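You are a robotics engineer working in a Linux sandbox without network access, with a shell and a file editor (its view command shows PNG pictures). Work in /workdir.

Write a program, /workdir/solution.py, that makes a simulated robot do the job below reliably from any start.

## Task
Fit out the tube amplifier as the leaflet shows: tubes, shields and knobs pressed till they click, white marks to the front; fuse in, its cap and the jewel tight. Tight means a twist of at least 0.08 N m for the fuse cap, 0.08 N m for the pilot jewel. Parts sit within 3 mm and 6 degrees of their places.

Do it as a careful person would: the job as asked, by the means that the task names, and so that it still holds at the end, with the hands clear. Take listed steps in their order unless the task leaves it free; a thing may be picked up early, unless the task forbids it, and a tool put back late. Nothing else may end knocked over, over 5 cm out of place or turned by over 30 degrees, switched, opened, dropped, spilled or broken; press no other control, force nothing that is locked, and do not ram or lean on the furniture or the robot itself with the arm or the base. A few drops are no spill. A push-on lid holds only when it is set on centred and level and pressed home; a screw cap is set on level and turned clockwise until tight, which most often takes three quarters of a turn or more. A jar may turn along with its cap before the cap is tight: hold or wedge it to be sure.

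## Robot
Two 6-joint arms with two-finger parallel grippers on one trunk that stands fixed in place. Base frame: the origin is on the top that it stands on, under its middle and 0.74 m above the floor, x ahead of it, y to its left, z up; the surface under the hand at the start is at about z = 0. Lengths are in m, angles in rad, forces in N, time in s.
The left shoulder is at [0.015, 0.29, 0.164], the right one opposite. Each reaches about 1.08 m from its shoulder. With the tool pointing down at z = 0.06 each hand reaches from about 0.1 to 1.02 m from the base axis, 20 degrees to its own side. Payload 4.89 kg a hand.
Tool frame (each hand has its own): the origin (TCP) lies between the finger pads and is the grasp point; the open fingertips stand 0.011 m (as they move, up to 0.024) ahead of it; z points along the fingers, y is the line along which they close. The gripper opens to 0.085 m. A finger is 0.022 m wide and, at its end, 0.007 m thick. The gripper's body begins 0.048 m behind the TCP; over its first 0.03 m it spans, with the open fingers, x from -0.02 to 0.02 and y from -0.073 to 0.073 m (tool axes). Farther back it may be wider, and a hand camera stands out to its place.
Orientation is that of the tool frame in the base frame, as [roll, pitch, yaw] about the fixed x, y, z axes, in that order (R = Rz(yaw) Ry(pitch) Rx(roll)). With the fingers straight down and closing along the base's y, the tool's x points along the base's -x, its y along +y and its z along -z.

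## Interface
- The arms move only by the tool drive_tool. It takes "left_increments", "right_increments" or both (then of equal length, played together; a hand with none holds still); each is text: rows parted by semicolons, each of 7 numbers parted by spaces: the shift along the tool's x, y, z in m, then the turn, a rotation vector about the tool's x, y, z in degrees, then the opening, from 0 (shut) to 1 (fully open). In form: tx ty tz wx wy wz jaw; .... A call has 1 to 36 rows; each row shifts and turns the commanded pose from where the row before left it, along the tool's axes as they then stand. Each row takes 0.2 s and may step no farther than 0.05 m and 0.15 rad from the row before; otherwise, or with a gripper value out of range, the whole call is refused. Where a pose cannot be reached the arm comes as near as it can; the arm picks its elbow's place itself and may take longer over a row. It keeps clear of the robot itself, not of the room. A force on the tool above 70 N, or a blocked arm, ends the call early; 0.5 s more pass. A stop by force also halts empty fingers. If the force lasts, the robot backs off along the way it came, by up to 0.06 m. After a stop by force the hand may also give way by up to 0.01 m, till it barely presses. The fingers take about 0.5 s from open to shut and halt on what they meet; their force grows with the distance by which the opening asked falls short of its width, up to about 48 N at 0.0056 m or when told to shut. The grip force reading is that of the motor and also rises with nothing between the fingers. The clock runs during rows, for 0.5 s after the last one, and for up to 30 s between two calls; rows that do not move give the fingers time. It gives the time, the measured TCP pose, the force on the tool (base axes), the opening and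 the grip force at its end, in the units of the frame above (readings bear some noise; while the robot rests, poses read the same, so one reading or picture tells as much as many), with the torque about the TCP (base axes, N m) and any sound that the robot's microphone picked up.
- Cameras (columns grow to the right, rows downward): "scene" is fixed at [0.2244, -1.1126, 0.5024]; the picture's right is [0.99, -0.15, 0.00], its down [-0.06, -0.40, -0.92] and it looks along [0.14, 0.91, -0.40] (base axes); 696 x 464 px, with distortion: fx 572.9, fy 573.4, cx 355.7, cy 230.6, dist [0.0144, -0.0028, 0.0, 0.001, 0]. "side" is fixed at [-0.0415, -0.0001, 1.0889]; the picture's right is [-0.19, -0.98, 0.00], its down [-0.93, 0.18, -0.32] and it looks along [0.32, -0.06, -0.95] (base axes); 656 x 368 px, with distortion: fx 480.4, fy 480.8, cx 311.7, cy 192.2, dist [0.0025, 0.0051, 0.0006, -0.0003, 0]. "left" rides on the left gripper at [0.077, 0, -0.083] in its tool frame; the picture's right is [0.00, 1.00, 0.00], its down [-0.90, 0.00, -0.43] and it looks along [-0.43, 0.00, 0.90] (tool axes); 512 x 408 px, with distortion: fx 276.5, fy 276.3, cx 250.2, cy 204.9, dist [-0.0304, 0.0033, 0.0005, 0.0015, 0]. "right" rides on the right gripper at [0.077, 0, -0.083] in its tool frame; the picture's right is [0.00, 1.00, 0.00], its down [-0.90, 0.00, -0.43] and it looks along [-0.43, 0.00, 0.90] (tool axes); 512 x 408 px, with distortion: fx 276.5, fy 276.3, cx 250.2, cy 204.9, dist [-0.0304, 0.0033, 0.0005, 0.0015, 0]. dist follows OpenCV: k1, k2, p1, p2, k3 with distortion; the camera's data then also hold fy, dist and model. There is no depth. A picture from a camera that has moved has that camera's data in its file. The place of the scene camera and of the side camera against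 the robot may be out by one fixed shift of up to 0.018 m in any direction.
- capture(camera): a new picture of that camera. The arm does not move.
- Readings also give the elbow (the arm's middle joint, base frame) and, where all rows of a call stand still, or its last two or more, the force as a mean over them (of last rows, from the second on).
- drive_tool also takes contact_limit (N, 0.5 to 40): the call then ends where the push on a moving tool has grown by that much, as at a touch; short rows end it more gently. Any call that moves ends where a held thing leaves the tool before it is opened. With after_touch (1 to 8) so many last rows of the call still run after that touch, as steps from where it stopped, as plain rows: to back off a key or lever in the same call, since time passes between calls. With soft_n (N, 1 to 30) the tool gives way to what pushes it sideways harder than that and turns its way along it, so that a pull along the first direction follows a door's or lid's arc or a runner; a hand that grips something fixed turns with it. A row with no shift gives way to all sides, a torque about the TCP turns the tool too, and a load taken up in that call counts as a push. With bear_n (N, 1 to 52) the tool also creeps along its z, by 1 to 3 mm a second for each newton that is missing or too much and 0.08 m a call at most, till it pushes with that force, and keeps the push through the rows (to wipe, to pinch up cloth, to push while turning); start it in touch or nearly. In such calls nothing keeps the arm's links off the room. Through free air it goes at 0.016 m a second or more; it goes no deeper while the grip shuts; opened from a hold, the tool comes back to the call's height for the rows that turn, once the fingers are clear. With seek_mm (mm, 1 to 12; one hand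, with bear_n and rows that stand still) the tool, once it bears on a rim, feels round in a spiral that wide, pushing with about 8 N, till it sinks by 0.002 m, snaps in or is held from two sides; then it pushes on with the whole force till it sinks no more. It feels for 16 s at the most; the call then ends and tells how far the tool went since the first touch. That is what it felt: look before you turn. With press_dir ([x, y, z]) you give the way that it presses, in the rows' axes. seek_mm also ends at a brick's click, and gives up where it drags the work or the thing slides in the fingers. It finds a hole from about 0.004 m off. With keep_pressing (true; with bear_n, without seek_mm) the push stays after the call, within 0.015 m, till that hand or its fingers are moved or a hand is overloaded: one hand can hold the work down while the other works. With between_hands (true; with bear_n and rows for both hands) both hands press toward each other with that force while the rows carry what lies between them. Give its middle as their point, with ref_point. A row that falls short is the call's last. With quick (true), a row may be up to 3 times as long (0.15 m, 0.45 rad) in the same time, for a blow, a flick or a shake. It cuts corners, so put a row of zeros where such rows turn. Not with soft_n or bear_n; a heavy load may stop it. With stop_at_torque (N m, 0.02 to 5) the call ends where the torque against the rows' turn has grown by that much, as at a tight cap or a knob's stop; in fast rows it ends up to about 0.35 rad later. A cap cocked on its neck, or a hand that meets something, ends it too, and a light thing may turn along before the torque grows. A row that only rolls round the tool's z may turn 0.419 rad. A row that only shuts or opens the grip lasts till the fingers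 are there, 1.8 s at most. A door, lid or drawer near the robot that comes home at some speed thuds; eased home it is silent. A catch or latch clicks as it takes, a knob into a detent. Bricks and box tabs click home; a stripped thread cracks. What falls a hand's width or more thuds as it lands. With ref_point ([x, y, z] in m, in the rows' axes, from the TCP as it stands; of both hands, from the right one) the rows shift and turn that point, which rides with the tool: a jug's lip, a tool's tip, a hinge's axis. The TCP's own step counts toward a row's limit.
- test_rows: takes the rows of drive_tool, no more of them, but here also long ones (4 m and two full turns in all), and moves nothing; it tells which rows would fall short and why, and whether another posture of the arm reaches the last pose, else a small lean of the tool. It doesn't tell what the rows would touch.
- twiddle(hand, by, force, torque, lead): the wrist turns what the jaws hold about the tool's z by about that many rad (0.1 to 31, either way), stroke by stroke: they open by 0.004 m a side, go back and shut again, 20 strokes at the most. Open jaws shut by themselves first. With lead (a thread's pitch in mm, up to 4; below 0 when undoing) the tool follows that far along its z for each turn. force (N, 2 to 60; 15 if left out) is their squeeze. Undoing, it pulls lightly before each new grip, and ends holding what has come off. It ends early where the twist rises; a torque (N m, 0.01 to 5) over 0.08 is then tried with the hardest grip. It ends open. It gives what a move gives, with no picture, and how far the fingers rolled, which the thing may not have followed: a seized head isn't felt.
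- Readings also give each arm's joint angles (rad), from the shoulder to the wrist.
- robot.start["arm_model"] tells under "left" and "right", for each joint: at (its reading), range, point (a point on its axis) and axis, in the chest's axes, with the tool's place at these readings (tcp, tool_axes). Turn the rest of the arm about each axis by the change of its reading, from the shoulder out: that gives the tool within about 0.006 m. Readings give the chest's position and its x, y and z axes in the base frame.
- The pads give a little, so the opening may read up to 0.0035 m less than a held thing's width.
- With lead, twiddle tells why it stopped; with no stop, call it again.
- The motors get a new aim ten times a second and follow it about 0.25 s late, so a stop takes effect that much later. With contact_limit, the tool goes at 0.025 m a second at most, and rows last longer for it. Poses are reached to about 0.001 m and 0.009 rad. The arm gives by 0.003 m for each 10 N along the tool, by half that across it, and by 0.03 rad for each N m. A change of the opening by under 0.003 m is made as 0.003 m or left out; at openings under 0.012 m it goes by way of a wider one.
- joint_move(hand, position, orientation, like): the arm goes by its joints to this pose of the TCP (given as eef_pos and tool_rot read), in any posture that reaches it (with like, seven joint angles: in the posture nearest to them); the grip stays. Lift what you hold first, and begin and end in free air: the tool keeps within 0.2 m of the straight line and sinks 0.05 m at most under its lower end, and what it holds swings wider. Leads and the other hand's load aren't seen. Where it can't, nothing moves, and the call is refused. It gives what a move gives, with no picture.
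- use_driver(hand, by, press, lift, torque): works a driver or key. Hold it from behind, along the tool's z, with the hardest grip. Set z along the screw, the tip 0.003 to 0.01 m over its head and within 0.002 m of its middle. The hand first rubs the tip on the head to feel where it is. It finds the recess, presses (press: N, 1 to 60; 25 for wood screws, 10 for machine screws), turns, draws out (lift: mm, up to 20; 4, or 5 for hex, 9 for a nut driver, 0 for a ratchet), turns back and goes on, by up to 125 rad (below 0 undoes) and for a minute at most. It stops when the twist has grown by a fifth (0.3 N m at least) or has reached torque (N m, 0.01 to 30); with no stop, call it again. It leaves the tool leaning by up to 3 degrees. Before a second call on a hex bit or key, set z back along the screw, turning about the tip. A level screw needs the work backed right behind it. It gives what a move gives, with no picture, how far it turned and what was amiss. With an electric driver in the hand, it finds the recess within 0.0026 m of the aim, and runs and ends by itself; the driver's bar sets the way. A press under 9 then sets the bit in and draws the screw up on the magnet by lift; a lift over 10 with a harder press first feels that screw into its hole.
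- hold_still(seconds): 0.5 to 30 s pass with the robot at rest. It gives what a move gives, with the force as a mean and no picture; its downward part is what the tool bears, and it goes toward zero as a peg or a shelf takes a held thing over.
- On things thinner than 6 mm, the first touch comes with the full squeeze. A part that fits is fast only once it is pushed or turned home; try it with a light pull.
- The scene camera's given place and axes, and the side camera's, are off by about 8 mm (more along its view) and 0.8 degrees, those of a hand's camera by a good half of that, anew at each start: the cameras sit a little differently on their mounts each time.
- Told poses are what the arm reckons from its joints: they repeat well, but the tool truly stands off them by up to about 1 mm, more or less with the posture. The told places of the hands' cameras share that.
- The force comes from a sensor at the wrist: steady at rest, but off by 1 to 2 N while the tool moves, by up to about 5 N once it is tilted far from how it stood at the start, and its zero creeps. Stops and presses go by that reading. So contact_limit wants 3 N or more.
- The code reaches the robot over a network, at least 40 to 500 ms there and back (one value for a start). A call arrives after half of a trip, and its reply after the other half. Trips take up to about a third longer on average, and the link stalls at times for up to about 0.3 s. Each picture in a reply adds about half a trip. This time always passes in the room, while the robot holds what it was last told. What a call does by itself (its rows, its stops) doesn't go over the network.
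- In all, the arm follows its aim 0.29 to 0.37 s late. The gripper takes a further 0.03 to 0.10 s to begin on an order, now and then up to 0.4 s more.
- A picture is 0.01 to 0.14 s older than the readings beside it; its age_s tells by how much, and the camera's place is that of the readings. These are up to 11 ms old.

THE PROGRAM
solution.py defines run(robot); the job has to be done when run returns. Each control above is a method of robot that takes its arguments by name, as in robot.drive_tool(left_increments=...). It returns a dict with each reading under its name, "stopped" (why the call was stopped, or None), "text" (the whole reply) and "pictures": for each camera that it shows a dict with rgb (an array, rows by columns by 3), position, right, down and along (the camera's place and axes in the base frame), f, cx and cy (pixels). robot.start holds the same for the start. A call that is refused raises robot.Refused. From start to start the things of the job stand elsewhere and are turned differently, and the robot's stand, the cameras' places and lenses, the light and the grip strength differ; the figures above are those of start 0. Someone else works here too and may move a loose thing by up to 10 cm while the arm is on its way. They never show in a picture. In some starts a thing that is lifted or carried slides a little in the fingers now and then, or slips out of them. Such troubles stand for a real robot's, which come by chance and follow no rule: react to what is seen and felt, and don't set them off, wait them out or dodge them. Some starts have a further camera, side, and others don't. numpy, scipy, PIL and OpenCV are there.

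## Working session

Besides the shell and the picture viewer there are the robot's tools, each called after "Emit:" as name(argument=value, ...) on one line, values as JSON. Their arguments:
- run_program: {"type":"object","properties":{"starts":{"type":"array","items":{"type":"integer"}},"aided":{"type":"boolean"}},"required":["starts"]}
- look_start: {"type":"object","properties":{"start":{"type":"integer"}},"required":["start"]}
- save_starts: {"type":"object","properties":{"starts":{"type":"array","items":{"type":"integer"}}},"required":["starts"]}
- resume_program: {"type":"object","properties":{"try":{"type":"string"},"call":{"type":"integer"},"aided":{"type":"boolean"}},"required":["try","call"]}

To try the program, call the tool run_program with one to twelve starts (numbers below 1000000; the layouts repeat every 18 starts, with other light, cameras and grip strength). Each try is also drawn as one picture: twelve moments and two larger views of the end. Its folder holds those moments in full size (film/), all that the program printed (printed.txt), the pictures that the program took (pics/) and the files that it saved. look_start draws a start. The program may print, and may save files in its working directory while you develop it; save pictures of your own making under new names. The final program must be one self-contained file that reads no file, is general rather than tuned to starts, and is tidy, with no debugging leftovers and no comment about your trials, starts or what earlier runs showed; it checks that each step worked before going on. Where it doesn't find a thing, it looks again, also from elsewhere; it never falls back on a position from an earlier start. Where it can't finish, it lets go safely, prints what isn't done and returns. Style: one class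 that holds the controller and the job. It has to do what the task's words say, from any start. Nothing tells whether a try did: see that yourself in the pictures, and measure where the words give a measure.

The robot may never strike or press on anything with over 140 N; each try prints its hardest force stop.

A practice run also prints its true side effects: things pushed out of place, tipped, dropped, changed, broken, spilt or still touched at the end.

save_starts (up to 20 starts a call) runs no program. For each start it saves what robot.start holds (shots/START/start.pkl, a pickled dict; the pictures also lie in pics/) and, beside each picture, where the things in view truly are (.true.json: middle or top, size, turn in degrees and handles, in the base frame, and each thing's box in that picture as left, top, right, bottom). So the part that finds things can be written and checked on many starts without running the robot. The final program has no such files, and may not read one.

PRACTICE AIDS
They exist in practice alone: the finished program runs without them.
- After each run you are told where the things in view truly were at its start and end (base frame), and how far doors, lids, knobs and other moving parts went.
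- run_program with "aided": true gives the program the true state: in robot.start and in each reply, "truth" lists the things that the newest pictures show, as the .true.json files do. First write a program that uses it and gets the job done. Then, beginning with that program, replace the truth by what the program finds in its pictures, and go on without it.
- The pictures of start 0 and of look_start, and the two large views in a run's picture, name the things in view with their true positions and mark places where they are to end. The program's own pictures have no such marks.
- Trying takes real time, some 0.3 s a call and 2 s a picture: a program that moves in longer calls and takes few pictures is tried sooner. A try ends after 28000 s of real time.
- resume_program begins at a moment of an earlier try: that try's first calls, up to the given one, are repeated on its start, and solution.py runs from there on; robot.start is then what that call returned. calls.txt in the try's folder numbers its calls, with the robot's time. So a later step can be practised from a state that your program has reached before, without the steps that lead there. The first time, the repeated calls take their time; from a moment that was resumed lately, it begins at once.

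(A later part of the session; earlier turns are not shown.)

```bash
cd /workdir; ls; ls src dev; wc -l src/*.py; cat src/a_head.py src/b_motion.py
```

```text
__pycache__
dev
pics
runs
shots
solution.py
src
start0
tabl.py
dev:
ba.py
base.py
core.py
cr2.py
crops.py
e1.py
e10.py
e11.py
e12.py
e13.py
e14.py
e2.py
e3.py
e4.py
e5.py
e6.py
e7.py
e8.py
e9.py
ed.py
harness.py
lg.sh
meas.py
meas2.py
mk.sh
mont.py
off.py
ov.py
recal.py
rs.py
sm.sh
sv.py
sweep.py
t1.py
t10.py
t2.py
t3.py
t4.py
t5.py
t6.py
t7.py
t8.py
t9.py
vis.py
vw.py
x1.py
x2.py
x3.py
x4.py

src:
a_head.py
b_motion.py
c_space.py
d_amp.py
e_parts.py
f_survey.py
g_plan.py
h_handle.py
i_job.py
z_run.py
  232 src/a_head.py
  184 src/b_motion.py
   74 src/c_space.py
  213 src/d_amp.py
  260 src/e_parts.py
  139 src/f_survey.py
  129 src/g_plan.py
  259 src/h_handle.py
   96 src/i_job.py
    4 src/z_run.py
 1590 total
"""Fit out a tube amplifier: tubes, shields, fuse, fuse cap, pilot jewel and knobs.

Lengths are in metres, angles in degrees and forces in newtons. A hand's pose is a point, a yaw
and a tilt: at yaw 0 and tilt 0 the fingers point down and the camera is on the robot's side,
and a positive tilt lifts the camera over the fingers. The amplifier's own frame has its origin
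under the middle of the chassis, x toward its back and y toward the tube racks.
"""
from functools import lru_cache
from itertools import islice, product, takewhile
from types import SimpleNamespace as Record

import cv2
import numpy as np
from scipy.optimize import least_squares
from scipy.spatial.transform import Rotation

UP = np.array([0.0, 0.0, 1.0])

# The robot.
SIDES = {"left": 1, "right": -1}
SPAN = 0.085
PAD, GAP = 0.011, 0.0045
GIVE = 0.00043
LENS = np.array([0.077, 0.0, -0.083])
SIGHT = np.array([-0.43, 0.0, 0.903])
PLUMB_TILT = 25.4
UPPER_ARM, FOREARM, ARM_OFFSET, WRIST_LINK, WRIST_BACK = 0.425, 0.392, 0.134, 0.1, 0.242
SWING_RADIUS = 0.34
CRUISE, STANDOFF = 0.125, 0.07

# The amplifier and the board that it stands on.
MAT, DECK = 0.012, 0.066
BLOCKS = [  # x from, x to, y from, y to, top
    (-0.158, 0.162, -0.348, 0.348, MAT),
    (-0.080, 0.111, 0.212, 0.333, 0.028),
    (-0.130, -0.098, 0.217, 0.250, 0.026),
    (-0.095, 0.095, -0.170, 0.170, DECK),
    (0.026, 0.086, 0.104, 0.160, 0.122),
    (0.026, 0.086, -0.160, -0.104, 0.122),
    (0.040, 0.072, 0.098, 0.166, 0.128),
    (0.040, 0.072, -0.166, -0.098, 0.128),
]
PANEL = (-0.0901, -0.0338, 0.1255)  # the dark panel: x from, x to, half its length
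DECK_RIM = (0.0946, 0.1693)  # half the width and length of the light deck
OCTALS = [(0.056, y) for y in (0.056, 0.0, -0.056)]
NOVALS = [(-0.002, y) for y in (0.056, 0.0, -0.056)]
SHAFTS = [(-0.060, y) for y in (0.093, 0.031, -0.031, -0.093)]
HOLDER, PILOT = (-0.008, 0.132), (-0.008, -0.132)
POSTS = (  # place, radius, top
    [(place, 0.018, 0.080) for place in OCTALS]
    + [(place, 0.016, 0.085) for place in NOVALS]
    + [(place, 0.004, 0.080) for place in SHAFTS]
    + [(HOLDER, 0.009, 0.091), (PILOT, 0.005, 0.083)]
)

# The height map of the bench: its corner, its cell and its size in cells.
CORNER, CELL, CELLS = np.array([-0.1, -0.9]), 0.002, (500, 900)
UNSEEN, OWN_ROOM = 0.27, 0.15

# Where each hand looks for its parts: a point on the board, the distance, the yaw and the tilt.
LOOKOUTS = {
    "left": [((0.0, 0.27), 0.42, 0, 25), ((0.02, 0.27), 0.28, -70, -5), ((0.02, 0.27), 0.28, 40, -5),
             ((0.0, 0.27), 0.28, 0, 25), ((-0.05, 0.30), 0.32, -130, 15), ((0.1, 0.3), 0.4, 0, 50)],
    "right": [((0.05, -0.29), 0.42, 0, 25), ((0.12, -0.22), 0.48, 0, 55), ((0.0, -0.29), 0.3, 120, 15),
              ((0.07, -0.31), 0.3, 60, 10), ((0.0, -0.38), 0.34, 90, 30), ((0.12, -0.38), 0.34, 0, 20),
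              ((-0.12, -0.25), 0.36, 150, 20), ((0.2, -0.15), 0.36, 30, 25)],
}

# The parts: radius, length and the width that the fingers meet; the fingertips' height over the
# foot in a straight and in a slanted grip; their places and the foot's height there; their holes
# in the racks. In mm, as heights and radii: their looks as shaded bands from foot to top, the two
# ends of a white mark, and a hole that tells the ends apart. Last, the score that counts as a find.
DARK, LIGHT, RED, GREY, DIM, BENCH, MIRROR = range(7)
OCTAL_RACK = [(x, 0.305, 0.0145) for x in (-0.05, 0.015, 0.08)]
NOVAL_RACK = [(x, 0.235, MAT) for x in (-0.05, 0.015, 0.08)]
KINDS = {
    "rectifier": Record(
        radius=0.0165, length=0.076, width=0.029, grips=(0.042, 0.042),
        places=OCTALS[:1], home=0.067, rack=OCTAL_RACK,
        bands=[(16, 16, 33, 16, RED), (33, 14, 41, 14, MIRROR), (41, 14, 65, 14, GREY),
               (65, 14, 72, 12.2, GREY), (72, 12.2, 77.6, 6.2, GREY)],
        mark=(18, 16.5, 28, 16.5), hole=None, likeness=0.5),
    "power tube": Record(
        radius=0.0165, length=0.092, width=0.030, grips=(0.058, 0.058),
        places=OCTALS[1:], home=0.067, rack=OCTAL_RACK,
        bands=[(16, 16, 33, 16, DARK), (33, 15, 41, 15, MIRROR), (41, 15, 80, 15, GREY),
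               (80, 15, 87.5, 13, GREY), (87.5, 13, 93.5, 6.6, GREY)],
        mark=(18, 16.5, 28, 16.5), hole=None, likeness=0.5),
    "preamp tube": Record(
        radius=0.0105, length=0.056, width=0.021, grips=(0.026, 0.026),
        places=NOVALS, home=0.068, rack=NOVAL_RACK,
        bands=[(14, 10, 49, 10, GREY), (49, 10, 54, 8.7, GREY), (54, 8.7, 58, 4.4, GREY)],
        mark=None, hole=None, likeness=0.5),
    "shield": Record(
        radius=0.015, length=0.055, width=0.030, grips=(0.032, 0.020),
        places=NOVALS[::-1], home=0.074, rack=[],
        bands=[(0, 15, 54, 15, MIRROR), (54, 15, 56, 4.8, LIGHT), (56, 4.8, 56.1, 0, DIM)],
        mark=None, hole=(55, 4.8), likeness=0.65),
    "fuse": Record(
        radius=0.003, length=0.032, width=0.0065, grips=(0.021, 0.021),
        places=[HOLDER], home=0.074, rack=[(-0.115, 0.235, MAT)],
        bands=[(12, 3.2, 31.9, 3.2, MIRROR), (31.9, 3.2, 32, 0, GREY)],
        mark=None, hole=None, likeness=0.5),
    "fuse cap": Record(
        radius=0.0105, length=0.025, width=0.021, grips=(0.008, 0.003),
        places=[HOLDER], home=0.087, rack=[],
        bands=[(0, 10.5, 25, 10.5, DARK)],
        mark=None, hole=(0, 6.5), likeness=0.5),
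    "jewel": Record(
        radius=0.0105, length=0.022, width=0.021, grips=(0.004, 0.0025),
        places=[PILOT], home=0.071, rack=[],
        bands=[(-0.1, 0, 0, 6.8, DIM), (0, 6.8, 0.1, 10.5, LIGHT), (0.1, 10.5, 13, 10.5, MIRROR),
               (13, 8.3, 17.5, 7.3, RED), (17.5, 7.3, 20.5, 4.6, RED), (20.5, 4.6, 22, 0, RED)],
        mark=None, hole=None, likeness=0.6),
    "knob": Record(
        radius=0.014, length=0.019, width=0.021, grips=(0.005, 0.005),
        places=SHAFTS, home=0.0695, rack=[],
        bands=[(0, 14, 3, 14, DARK), (3, 10.5, 19, 9.8, GREY)],
        mark=(19, 1.5, 19, 9), hole=None, likeness=0.6),
}
SCREWED = ("fuse cap", "jewel")
SNUG, TIGHT, SEATED = 0.06, 0.11, 0.25  # twists, in N m
LYING_SHADES = {MIRROR: GREY, LIGHT: MIRROR, DIM: MIRROR}


def spin(angle):
    """The turn about the vertical."""
    return Rotation.from_euler("z", angle, degrees=True).as_matrix()


def frame(yaw, tilt):
    """The tool's axes, as columns."""
    turn = Rotation.from_euler("ZY", [yaw, tilt], degrees=True).as_matrix()
    return turn * [-1, 1, -1]


def wrap(angle):
    return (angle + 180) % 360 - 180


def bearing(vector):
    return np.degrees(np.arctan2(vector[1], vector[0]))


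def level(angle):
    """The level unit vector with this bearing."""
    return spin(angle)[:, 0]


def pose(point, yaw=0.0, tilt=0.0):
    return Record(point=np.array(point, float), yaw=float(yaw), tilt=float(tilt))


def shifted(start, shift, turn=0.0):
    return pose(start.point + shift, start.yaw + turn, start.tilt)


def fingertip(opening):
    """How far the fingertips stand ahead of the TCP."""
    return np.sqrt(0.0575**2 - (opening / 2 - 0.0055) ** 2) - 0.033


def hand_boxes(opening):
    """The hand as boxes in the tool's frame, each a low and a high corner."""
    half, tip = opening / 2, fingertip(opening)
    widest = np.interp(opening, [0, 0.034, SPAN], [0.063, 0.069, 0.073])
    finger = [
        ((-0.011, half, tip - 0.007), (0.011, half + 0.007, tip)),
        ((-0.011, half, tip - 0.040), (0.011, half + 0.0135, tip - 0.007)),
        ((-0.015, half, -0.060), (0.015, min(half + 0.029, widest), tip - 0.040)),
    ]
    boxes = finger + [((a[0], -b[1], a[2]), (b[0], -a[1], b[2])) for a, b in finger]
    return boxes + [
        ((-0.019, -widest, -0.104), (0.019, widest, -0.048)),
        ((-0.0375, -0.0375, -0.150), (0.0375, 0.0375, -0.100)),
        ((0.030, -0.013, -0.116), (0.099, 0.013, -0.083)),
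        ((-0.057, -0.020, -0.124), (-0.035, 0.020, -0.087)),
    ]


@lru_cache(maxsize=64)
def hand_cloud(opening):
    """Points on the hand's surface, in the tool's frame."""
    cloud = []
    for low, high in hand_boxes(opening):
        ticks = [np.linspace(a, b, int(np.ceil((b - a) / 0.005)) + 1) for a, b in zip(low, high)]
        points = np.stack(np.meshgrid(*ticks), -1).reshape(-1, 3)
        cloud.append(points[((points == low) | (points == high)).any(1)])
    return np.concatenate(cloud)


def sample(image, pixels, outside=0.0):
    """The image's values at these pixels (column, row), of any leading shape."""
    flat = np.asarray(pixels, np.float32).reshape(-1, 2)
    padded = np.zeros((-(-len(flat) // 512) * 512, 2), np.float32)
    padded[: len(flat)] = flat
    values = cv2.remap(image, padded.reshape(-1, 512, 2), None, cv2.INTER_LINEAR,
                       borderValue=(outside,) * 4)
    values = values.reshape((-1,) + image.shape[2:])[: len(flat)]
    return values.reshape(np.shape(pixels)[:-1] + image.shape[2:])


def ramp(value, low, high):
    """0 at low, 1 at high and in a straight line between them."""
    return np.clip((value - low) / (high - low), 0, 1)


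def disc(radius):
    """A round kernel of this radius in cells."""
    size = 2 * int(round(radius)) + 1
    return cv2.getStructuringElement(cv2.MORPH_ELLIPSE, (size, size))


class Fitter:
    """The controller of the two arms, and the job."""

    def __init__(self, robot):
        self.robot = robot
        self.readings = dict(robot.start)
        self.sounds = ""
        chest = np.array(robot.start["chest position"])
        self.bases = {hand: chest + robot.start["arm_model"][hand]["point"][0] for hand in SIDES}
        self.aims = {hand: self.measured(hand) for hand in SIDES}
        self.jaws = {hand: min(self.opening(hand), SPAN) for hand in SIDES}
        self.held = {hand: None for hand in SIDES}
        self.mounts = {hand: np.zeros(6) for hand in SIDES}
        self.palettes = {hand: {} for hand in SIDES}
        self.amp = None
        self.clutter = np.full(CELLS, UNSEEN, np.float32)
        self.clutter[: int((OWN_ROOM - CORNER[0]) / CELL)] = 0.0
        self.parts = []

    # ---- Readings and moves

    def note(self, reply):
        """Keep a reply's readings and sounds."""
        self.readings.update(reply)
        self.sounds += "".join(line for line in reply["text"].splitlines() if "heard" in line)
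        return reply

    def measured(self, hand):
        axes = Rotation.from_euler("xyz", self.readings[hand + "_tool_rot"]).as_matrix()
        return np.array(self.readings[hand + "_eef_pos"], float), axes

    def opening(self, hand):
        return self.readings[hand + "_opening"]

    def force(self, hand):
        return np.array(self.readings[hand + "_contact_force"], float)

    def where(self, hand):
        """The pose that the hand was last told."""
        point, axes = self.aims[hand]
        yaw = bearing(axes[:, 1]) - 90
        return pose(point, yaw, np.degrees(np.arctan2(-axes[:, 2] @ level(yaw), -axes[2, 2])))

    def rows(self, hand, poses, step=0.04, turn=8.0):
        """The rows through these poses, each with the aim that it leaves."""
        point, axes = self.aims[hand]
        rows = []
        for goal in poses:
            shift = goal.point - point
            twist = Rotation.from_matrix(axes.T @ frame(goal.yaw, goal.tilt)).as_rotvec()
            need = max(np.linalg.norm(shift) / step, np.degrees(np.linalg.norm(twist)) / turn)
            count = max(1, int(np.ceil(need - 1e-6)))
            for _ in range(count):
                row = [*axes.T @ shift / count, *np.degrees(twist) / count]
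                point = point + shift / count
                axes = axes @ Rotation.from_rotvec(twist / count).as_matrix()
                rows.append((row, (point, axes)))
        return rows

    def script(self, hand, rows):
        jaw = min(self.jaws[hand] / SPAN, 1.0)
        text = "; ".join(" ".join(f"{value:.6f}" for value in (*row, jaw)) for row, _ in rows)
        return {hand + "_increments": text}

    def play(self, hand, rows, **options):
        """Run rows; return why they were stopped, if they were."""
        for first in range(0, len(rows), 36):
            batch = rows[first : first + 36]
            reply = self.note(self.robot.drive_tool(**self.script(hand, batch), **options))
            self.aims[hand] = batch[-1][1]
            point, axes = self.measured(hand)
            lag = Rotation.from_matrix(axes.T @ self.aims[hand][1]).magnitude()
            astray = np.linalg.norm(point - self.aims[hand][0]) > 0.003 or lag > 0.03
            if reply["stopped"] or astray:
                self.aims[hand] = point, axes
            if "bear_n" in options and not reply["stopped"]:
                self.aims[hand] = point - GIVE * self.force(hand)[2] * UP, axes
            if reply["stopped"]:
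                return reply["stopped"]
        return None

    def pause(self, hand, count=2, jaw=None, **options):
        """Stand still, perhaps while the fingers move or the tool bears on something."""
        if jaw is not None:
            self.jaws[hand] = jaw
        return self.play(hand, [([0.0] * 6, self.aims[hand])] * count, **options)

    def move(self, hand, poses, step=0.04):
        """Go through free air, and make sure that the hand gets there."""
        for _ in range(3):
            rows = self.rows(hand, poses, step)
            stopped = self.play(hand, rows + [([0.0] * 6, rows[-1][1])])
            if stopped:
                raise RuntimeError(f"a move was stopped: {stopped}")
            miss = np.linalg.norm(self.measured(hand)[0] - poses[-1].point)
            if miss < 0.003:
                return
            poses = poses[-1:]
        raise RuntimeError("a pose is out of reach")

    def rise(self, hand, height, step=0.04):
        self.move(hand, [shifted(self.where(hand), height * UP)], step)

    def posture(self, hand, goal):
        """The arm's pan, wrist roll and wrist joints at a pose, or None if it is beyond it."""
        axes = frame(goal.yaw, goal.tilt)
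        wrist = goal.point - WRIST_BACK * axes[:, 2]
        out = wrist - self.bases[hand]
        radius = np.hypot(*out[:2])
        if radius < ARM_OFFSET + 0.05:
            return None
        pan = bearing(out) + SIDES[hand] * np.degrees(np.arcsin(ARM_OFFSET / radius))
        link = np.cross(level(pan + 90), axes[:, 2])
        link /= np.linalg.norm(link)
        inner = out + WRIST_LINK * link
        stretch = np.hypot(inner @ level(pan), inner[2])
        roll = np.degrees(np.arctan2(-np.cross(link, axes[:, 0]) @ axes[:, 2], link @ axes[:, 0]))
        if not 0.14 < stretch < UPPER_ARM + FOREARM - 0.015 or abs(roll) > 168:
            return None
        return Record(pan=pan, roll=roll, joints=np.array([wrist, wrist + WRIST_LINK * link]))

    def route(self, hand, goal, jaw):
        """Poses up, out from the arm's base, round it, in and down to the goal; or None."""
        base = self.bases[hand]
        ends = []
        for end in (self.where(hand), goal):
            posture = self.posture(hand, end)
            if posture is None and end is goal:
                return None
            out = end.point - base
            heading = bearing(out)
            near = heading if posture is None else posture.pan + posture.roll
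            yaw = near + wrap(end.yaw - near)
            ends.append(np.array([np.hypot(*out[:2]), heading, end.point[2], yaw, end.tilt]))
        stages = ends
        if np.abs(ends[1] - ends[0])[[1, 3, 4]].max() > 30:
            wide = [np.maximum(end, [SWING_RADIUS, -999, -999, -999, -999]) for end in ends]
            stages = [ends[0], *wide, ends[1]]
        states = [stages[0]]
        for start, end in zip(stages, stages[1:]):
            count = int(np.ceil(np.linalg.norm((end - start) / [0.036, 4.5, 0.036, 8, 8])))
            states += list(np.linspace(start, end, count + 1)[1:])
        poses = [pose((base + r * level(a)) * [1, 1, 0] + z * UP, yaw, tilt)
                 for r, a, z, yaw, tilt in states]
        cloud, ground = self.outline(hand, jaw)[::3], self.obstacles(0.012)
        height = 0.0
        for step in poses:
            points = cloud @ frame(step.yaw, step.tilt).T + step.point * [1, 1, 0]
            below = np.maximum(self.height_at(ground, points) + 0.02, CRUISE)
            height = max(height, (below - points[:, 2]).max())
        for step in poses:
            step.point[2] = max(step.point[2], height)
        if any(self.posture(hand, step) is None for step in poses[len(poses) // 2 :]):
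            return None
        return poses + [goal]

    def in_reach(self, hand, poses, then=()):
        """Whether the robot finds a route in reach, and these poses after it."""
        if poses is None:
            return False
        picks = sorted(set(np.linspace(0, len(poses) - 2, 20).round().astype(int))) + [-1]
        rows = self.rows(hand, [poses[index] for index in picks] + list(then), step=1.0, turn=90.0)
        try:
            return "every row is in reach" in self.robot.test_rows(**self.script(hand, rows))["text"]
        except self.robot.Refused:
            return False

    def travel(self, hand, goal, jaw=None):
        """Go to a pose over everything on the bench; return False if there is no way to it."""
        jaw = self.jaws[hand] if jaw is None else jaw
        poses = self.route(hand, goal, jaw)
        if not self.in_reach(hand, poses):
            return False
        if jaw != self.jaws[hand]:
            self.move(hand, poses[:1])
            self.jaws[hand] = jaw
        self.move(hand, poses)
        return True

    def go(self, hand, goal, jaw=None):
        if not self.travel(hand, goal, jaw):
            raise RuntimeError("there is no way to a pose")

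    def feel(self, hand, goal):
        """Go on gently toward a pose; return whether something was touched on the way."""
        rows = self.rows(hand, [goal], step=0.003)
        return self.play(hand, rows + [([0.0] * 6, rows[-1][1])], contact_limit=4) is not None

    def park(self, hand):
        """Take a hand out of the other's way."""
        spot = np.array([0.45, 0.62 * SIDES[hand], 0.40])
        if np.linalg.norm(self.where(hand).point - spot) < 0.02:
            return
        if not self.travel(hand, pose(spot)):
            here = self.where(hand)
            self.move(hand, [pose([*here.point[:2], spot[2]], here.yaw, here.tilt), pose(spot)])

    def use(self, hand):
        """Make room for this hand."""
        for other in SIDES:
            if other != hand:
                self.park(other)
```

```bash
cd /workdir; cat src/c_space.py src/d_amp.py
```

```text
    # ---- Free space

    def on_amp(self, points, amp=None):
        """Points of the amplifier's frame in the base frame."""
        x, y, yaw = self.amp if amp is None else amp
        return np.asarray(points) @ spin(yaw).T + [x, y, 0.0]

    @staticmethod
    def height_at(ground, points):
        cells = np.clip(np.rint((points[..., :2] - CORNER) / CELL), 0, np.array(CELLS) - 1)
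        return ground[cells[..., 0].astype(int), cells[..., 1].astype(int)]

    @staticmethod
    def raise_patch(ground, corners, top):
        """Raise the map to this height within the hull of these points."""
        cells = np.rint((corners[:, 1::-1] - CORNER[::-1]) / CELL * 16).astype(np.int32)
        patch = np.zeros(CELLS, np.uint8)
        cv2.fillConvexPoly(patch, cv2.convexHull(cells), 1, shift=4)
        ground[(patch > 0) & (ground < top)] = top

    @staticmethod
    def shell(foot, axis, radius, length):
        """Points round the two ends of a cylinder."""
        across = np.linalg.svd(np.reshape(axis, (1, 3)))[2][1:]
        angles = np.linspace(0, 2 * np.pi, 24, endpoint=False)
        ring = radius * np.c_[np.cos(angles), np.sin(angles)] @ across
        return np.concatenate([foot + ring, foot + length * np.asarray(axis) + ring])

    def body(self, part):
        return self.shell(part.foot, part.axis, part.kind.radius, part.kind.length)

    def fixtures(self):
        """The height map of the bare amplifier and its board."""
        ground = np.zeros(CELLS, np.float32)
        if self.amp is not None:
            for x0, x1, y0, y1, top in BLOCKS:
                self.raise_patch(ground, self.on_amp(list(product((x0, x1), (y0, y1), [0]))), top)
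            for place, radius, top in POSTS:
                self.raise_patch(ground, self.shell(self.on_amp([*place, 0]), UP, radius, 0), top)
        return ground

    def ground(self, without=None):
        """The height map of the amplifier, its board and the parts."""
        ground = self.fixtures()
        aloft = [hold.part for hold in self.held.values() if hold is not None]
        for part in self.parts:
            if all(part is not other for other in aloft + [without]):
                body = self.body(part)
                self.raise_patch(ground, body, body[:, 2].max())
        return ground

    def obstacles(self, margin, without=None):
        """The height map of everything on the bench, widened by a margin."""
        return cv2.dilate(np.maximum(self.ground(without), self.clutter), disc(margin / CELL))

    def outline(self, hand, jaw):
        """Points on the hand and on what it holds, in the tool's frame."""
        hold = self.held[hand]
        if hold is None:
            return hand_cloud(jaw)
        kind = hold.part.kind
        body = self.shell(hold.foot, hold.axis, kind.radius, kind.length)
        return np.concatenate([hand_cloud(kind.width), body])

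    def headroom(self, hand, goal, cloud, ground):
        """How far the hand at this pose, and so on its way down to it, stays over the map."""
        posture = self.posture(hand, goal)
        if posture is None:
            return -1.0
        rim = self.shell(np.zeros(3), UP, 0.045, 0)[:24:3] - 0.045 * UP
        wrist = (posture.joints[:, None] + rim).reshape(-1, 3)
        points = np.concatenate([cloud @ frame(goal.yaw, goal.tilt).T + goal.point, wrist])
        return (points[:, 2] - self.height_at(ground, points)).min()

    # ---- Cameras and the amplifier

    def look(self, hand):
        """Take a picture with a hand's camera."""
        picture = self.note(self.robot.capture(camera=hand))["pictures"][hand]
        return self.view_of(hand, picture)

    def view_of(self, hand, picture):
        axes = np.array([picture["right"], picture["down"], picture["along"]], float).T
        view = Record(
            hand=hand,
            rgb=cv2.GaussianBlur(np.asarray(picture["rgb"], np.float32), (0, 0), 0.6),
            place=np.array(picture["position"], float),
            axes=Rotation.from_matrix(axes).as_matrix(),
            focus=np.array([picture["f"], picture.get("fy", picture["f"])]),
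            middle=np.array([picture["cx"], picture["cy"]]),
            dist=picture.get("dist", [0.0] * 5),
        )
        view.grey = view.rgb.mean(2)
        view.open = self.unhidden(view, None)
        view.clear = self.unhidden(view, self.held[hand])
        view.shades = None
        return view

    def eye(self, view, mount=None):
        """The camera's place and axes, with the error of its mount taken out."""
        mount = self.mounts[view.hand] if mount is None else mount
        turn = Rotation.from_rotvec(mount[3:]).as_matrix()
        return view.place + view.axes @ mount[:3], view.axes @ turn

    def project(self, view, points, mount=None):
        place, axes = self.eye(view, mount)
        local = (np.asarray(points) - place) @ axes
        depth = np.maximum(local[..., 2], 0.005)
        x, y = local[..., 0] / depth, local[..., 1] / depth
        k1, k2, p1, p2 = view.dist[:4]
        square = np.minimum(x * x + y * y, 3.0)
        gain = 1 + k1 * square + k2 * square**2
        bent = [x * gain + 2 * p1 * x * y + p2 * (square + 2 * x * x),
                y * gain + 2 * p2 * x * y + p1 * (square + 2 * y * y)]
        return np.stack(bent, -1) * view.focus + view.middle

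    def unhidden(self, view, hold):
        """The share of each pixel that the hand and what it holds leave free."""
        point, axes = self.measured(view.hand)
        shapes = [np.array(list(product(*zip(low, high))))
                  for low, high in hand_boxes(self.opening(view.hand))[:7]]
        if hold is not None:
            kind = hold.part.kind
            shapes.append(self.shell(hold.foot, hold.axis, kind.radius, kind.length))
        hidden = np.zeros(view.grey.shape, np.uint8)
        for shape in shapes:
            shape[:, 2] = np.maximum(shape[:, 2], -0.085)
            pixels = np.clip(self.project(view, shape @ axes.T + point), -2000, 2000)
            cv2.fillConvexPoly(hidden, cv2.convexHull(pixels.astype(np.int32)), 1)
        calibrated = self.mounts[view.hand].any()
        return 1 - cv2.dilate(hidden, disc(4 if calibrated else 18)).astype(np.float32)

    def view_from(self, hand, target, distance, yaw, tilt):
        """A picture of the target from this far away, or None if the hand cannot get there."""
        goal = pose(target - frame(yaw, tilt) @ (LENS + distance * SIGHT), yaw, tilt)
        jaw = SPAN if self.held[hand] is None else 0.0
        if self.headroom(hand, goal, self.outline(hand, jaw), self.obstacles(0.01)) < 0.015:
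            return None
        return self.look(hand) if self.travel(hand, goal, jaw) else None

    def unobstructed(self, eye, points, ground):
        """Which points can be seen from a place, past all that stands on the bench."""
        rays = eye - points
        probes = points + np.linspace(0.004, 0.11, 28)[:, None, None] * rays / rays[:, 2:]
        return (probes[..., 2] > self.height_at(ground, probes)).all(0)

    def in_sight(self, view, points, ground):
        """Which points a picture shows, past the hand as well."""
        past_hand = sample(view.clear, self.project(view, points)) > 0.99
        return past_hand & self.unobstructed(self.eye(view)[0], points, ground)

    def spot_amp(self, view):
        """A rough place and turn of the amplifier in one picture, and how well it matches."""
        pitch, reach, half = 0.004, 120, 55
        ticks = np.arange(-reach, reach + 1) * pitch
        middle = self.eye(view)[0]
        grid = np.stack([*np.meshgrid(ticks + middle[0], ticks + middle[1], indexing="ij"),
                         np.full((len(ticks),) * 2, DECK)], -1)
        pixels = self.project(view, grid)
        seen = sample(view.open, pixels)
        grey = sample(view.grey, pixels)
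        grey = np.where(seen > 0.99, grey, np.median(grey[seen > 0.99])).astype(np.float32)
        x, y = np.meshgrid(*[np.arange(-half, half + 1) * pitch] * 2, indexing="ij")
        pattern = np.where((abs(x) < 0.095) & (abs(y) < 0.17), 1.0, -0.5)
        pattern[(x > PANEL[0]) & (x < PANEL[1]) & (abs(y) < PANEL[2])] = -1.0
        pattern[(x > 0.02) & (x < 0.095) & (abs(y) > 0.1) & (abs(y) < 0.17)] = -1.0
        pattern[(abs(x) > 0.12) | (abs(y) > 0.2)] = 0.0
        best = (-1.0, None)
        for yaw in range(-45, 46, 3):
            turn = cv2.getRotationMatrix2D((half, half), yaw, 1.0)
            turned = cv2.warpAffine(pattern.astype(np.float32), turn, pattern.shape)
            scores = cv2.matchTemplate(grey, turned, cv2.TM_CCOEFF_NORMED)
            row, column = np.unravel_index(scores.argmax(), scores.shape)
            if scores[row, column] > best[0]:
                best = scores[row, column], np.array([*grid[row + half, column + half, :2], yaw])
        return best

    @staticmethod
    def deck_edges():
        """Points on the deck's dark-to-light edges, and the way to the light side at each."""
        (x0, x1, y1), (x, y) = PANEL, DECK_RIM
        lines = [((x0, -y1), (x0, y1), (-1, 0)), ((x1, -y1), (x1, y1), (1, 0)),
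                 ((x0, -y1), (x1, -y1), (0, -1)), ((x0, y1), (x1, y1), (0, 1)),
                 ((-x, -y), (-x, y), (1, 0)), ((x, -0.095), (x, 0.095), (-1, 0)),
                 ((-x, -y), (0.02, -y), (0, 1)), ((-x, y), (0.02, y), (0, -1))]
        points, ways = [], []
        for start, end, way in lines:
            length = np.linalg.norm(np.subtract(end, start))
            for along in np.arange(0.009, length - 0.008, 0.004) / length:
                points.append([*np.add(start, along * np.subtract(end, start)), DECK])
                ways.append([*way, 0.0])
        return np.array(points), np.array(ways)

    def match_edges(self, view, ground, slack, window):
        """The deck's edges in a picture: points of the model, their pixels and the edges' normals."""
        points, ways = self.deck_edges()
        seen = self.in_sight(view, self.on_amp(points), ground)
        points, ways = points[seen], ways[seen]
        if len(points) < 30:
            return points[:0], np.zeros((0, 2)), np.zeros((0, 2))
        pixels = self.project(view, self.on_amp(points))
        along = self.project(view, self.on_amp(points + 0.001 * np.cross(ways, UP))) - pixels
        normals = along[:, ::-1] * [1, -1] / np.linalg.norm(along, axis=1, keepdims=True)
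        light = self.project(view, self.on_amp(points + 0.001 * ways)) - pixels
        normals *= np.sign((normals * light).sum(1, keepdims=True))

        def contrast(at, gap):
            bright = sample(view.grey, at + gap * normals)
            dark = sample(view.grey, at - gap * normals)
            return (bright - dark) / (bright + dark + 10), bright - dark

        shifts = np.array(list(product(range(-slack, slack + 1), repeat=2)))
        fits = np.clip(contrast(pixels + shifts[:, None], 1.5)[0], -0.3, 0.3).mean(1)
        pixels = pixels + shifts[fits.argmax()]
        offsets = np.arange(-window, window + 0.1, 0.25)
        steep = contrast(pixels + offsets[:, None, None] * normals, 1.0)[1]
        peak = np.clip(steep.argmax(0), 2, len(offsets) - 3)
        before, top, after = (steep[peak + k, np.arange(len(peak))] for k in (-2, 0, 2))
        fine = 0.25 * (after - before) / np.maximum(2 * top - before - after, 1e-3)
        pixels = pixels + (offsets[peak] + np.clip(fine, -0.5, 0.5))[:, None] * normals
        good = (contrast(pixels, 2.0)[0] > 0.12) & (peak == steep.argmax(0))
        return points[good], pixels[good], normals[good]

    def fit_amp(self, views, slack, with_mount=False):
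        """Fit the amplifier's place, and perhaps the camera's mount, to the deck's edges."""
        hand = views[0].hand
        before = self.amp, self.mounts[hand]
        scale = np.array([0.001, 0.001, 0.3] + [0.001] * 3 + [0.004] * 3)
        for reach, window in ((slack, 5), (2, 3), (0, 2)):
            ground = cv2.dilate(self.ground(), disc(1))
            matches = [self.match_edges(view, ground, reach, window) for view in views]
            start = np.r_[self.amp, self.mounts[hand]]

            def unpack(change):
                state = start + scale * np.r_[change, np.zeros(9 - len(change))]
                return state[:3], state[3:]

            def misses(change):
                amp, mount = unpack(change)
                gaps = [((self.project(view, self.on_amp(points, amp), mount) - pixels) * normals).sum(1)
                        for view, (points, pixels, normals) in zip(views, matches)]
                return np.concatenate(gaps + [0.1 * change])

            fit = least_squares(misses, np.zeros(9 if with_mount else 3), loss="soft_l1", f_scale=0.4)
            self.amp, self.mounts[hand] = unpack(fit.x)
        close = np.abs(fit.fun[: -len(fit.x)]) < 1.0
        sideways = np.isin(np.abs(np.concatenate([match[0] for match in matches])[:, 1]), (PANEL[2], DECK_RIM[1]))
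        fewest = min((close & sideways).sum() / 8, (close & ~sideways).sum() / 30)
        if fewest < len(views) or close.mean() < 0.7:
            self.amp, self.mounts[hand] = before
            return False
        return True

    def find_amp(self, hand):
        """Look down on the bench from one place after another until the amplifier is found."""
        for x, y in ((0.34, 0.0), (0.34, 0.2), (0.34, -0.2), (0.5, 0.0), (0.34, 0.4), (0.34, -0.4)):
            view = self.view_from(hand, np.array([x, y, 0.0]), 0.54, 0, PLUMB_TILT)
            if view is not None:
                score, self.amp = self.spot_amp(view)
                if score > 0.45 and self.fit_amp([view], 6):
                    self.chart(view)
                    return
                self.amp = None
        raise RuntimeError("the amplifier was not found")

    def track_amp(self, hand, view):
        """Follow the amplifier in a picture, or from farther away if it has been moved."""
        if not self.fit_amp([view], 4):
            view = self.view_from(hand, self.on_amp([-0.015, 0, DECK]), 0.38, self.amp[2], 20)
            if view is None or not self.fit_amp([view], 20):
                self.find_amp(hand)
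        for part in self.parts:
            if part.place is not None:
                part.foot = self.on_amp([*part.place, part.kind.home])

    def calibrate(self, hand):
        """Find the error of a camera's mount from pictures of the deck taken from all round."""
        views = []
        for yaw, tilt, distance in ((75, 10, 0.24), (0, 25, 0.30), (-75, 10, 0.24), (0, -5, 0.21),
                                    (40, 25, 0.22), (-40, 0, 0.22)):
            view = self.view_from(hand, self.on_amp([-0.015, 0, DECK]), distance, self.amp[2] + yaw, tilt)
            if view is not None:
                views.append(view)
                if len(views) >= 4 and self.fit_amp(views, 20, with_mount=True):
                    return
        raise RuntimeError(f"the {hand} camera could not be calibrated")
```

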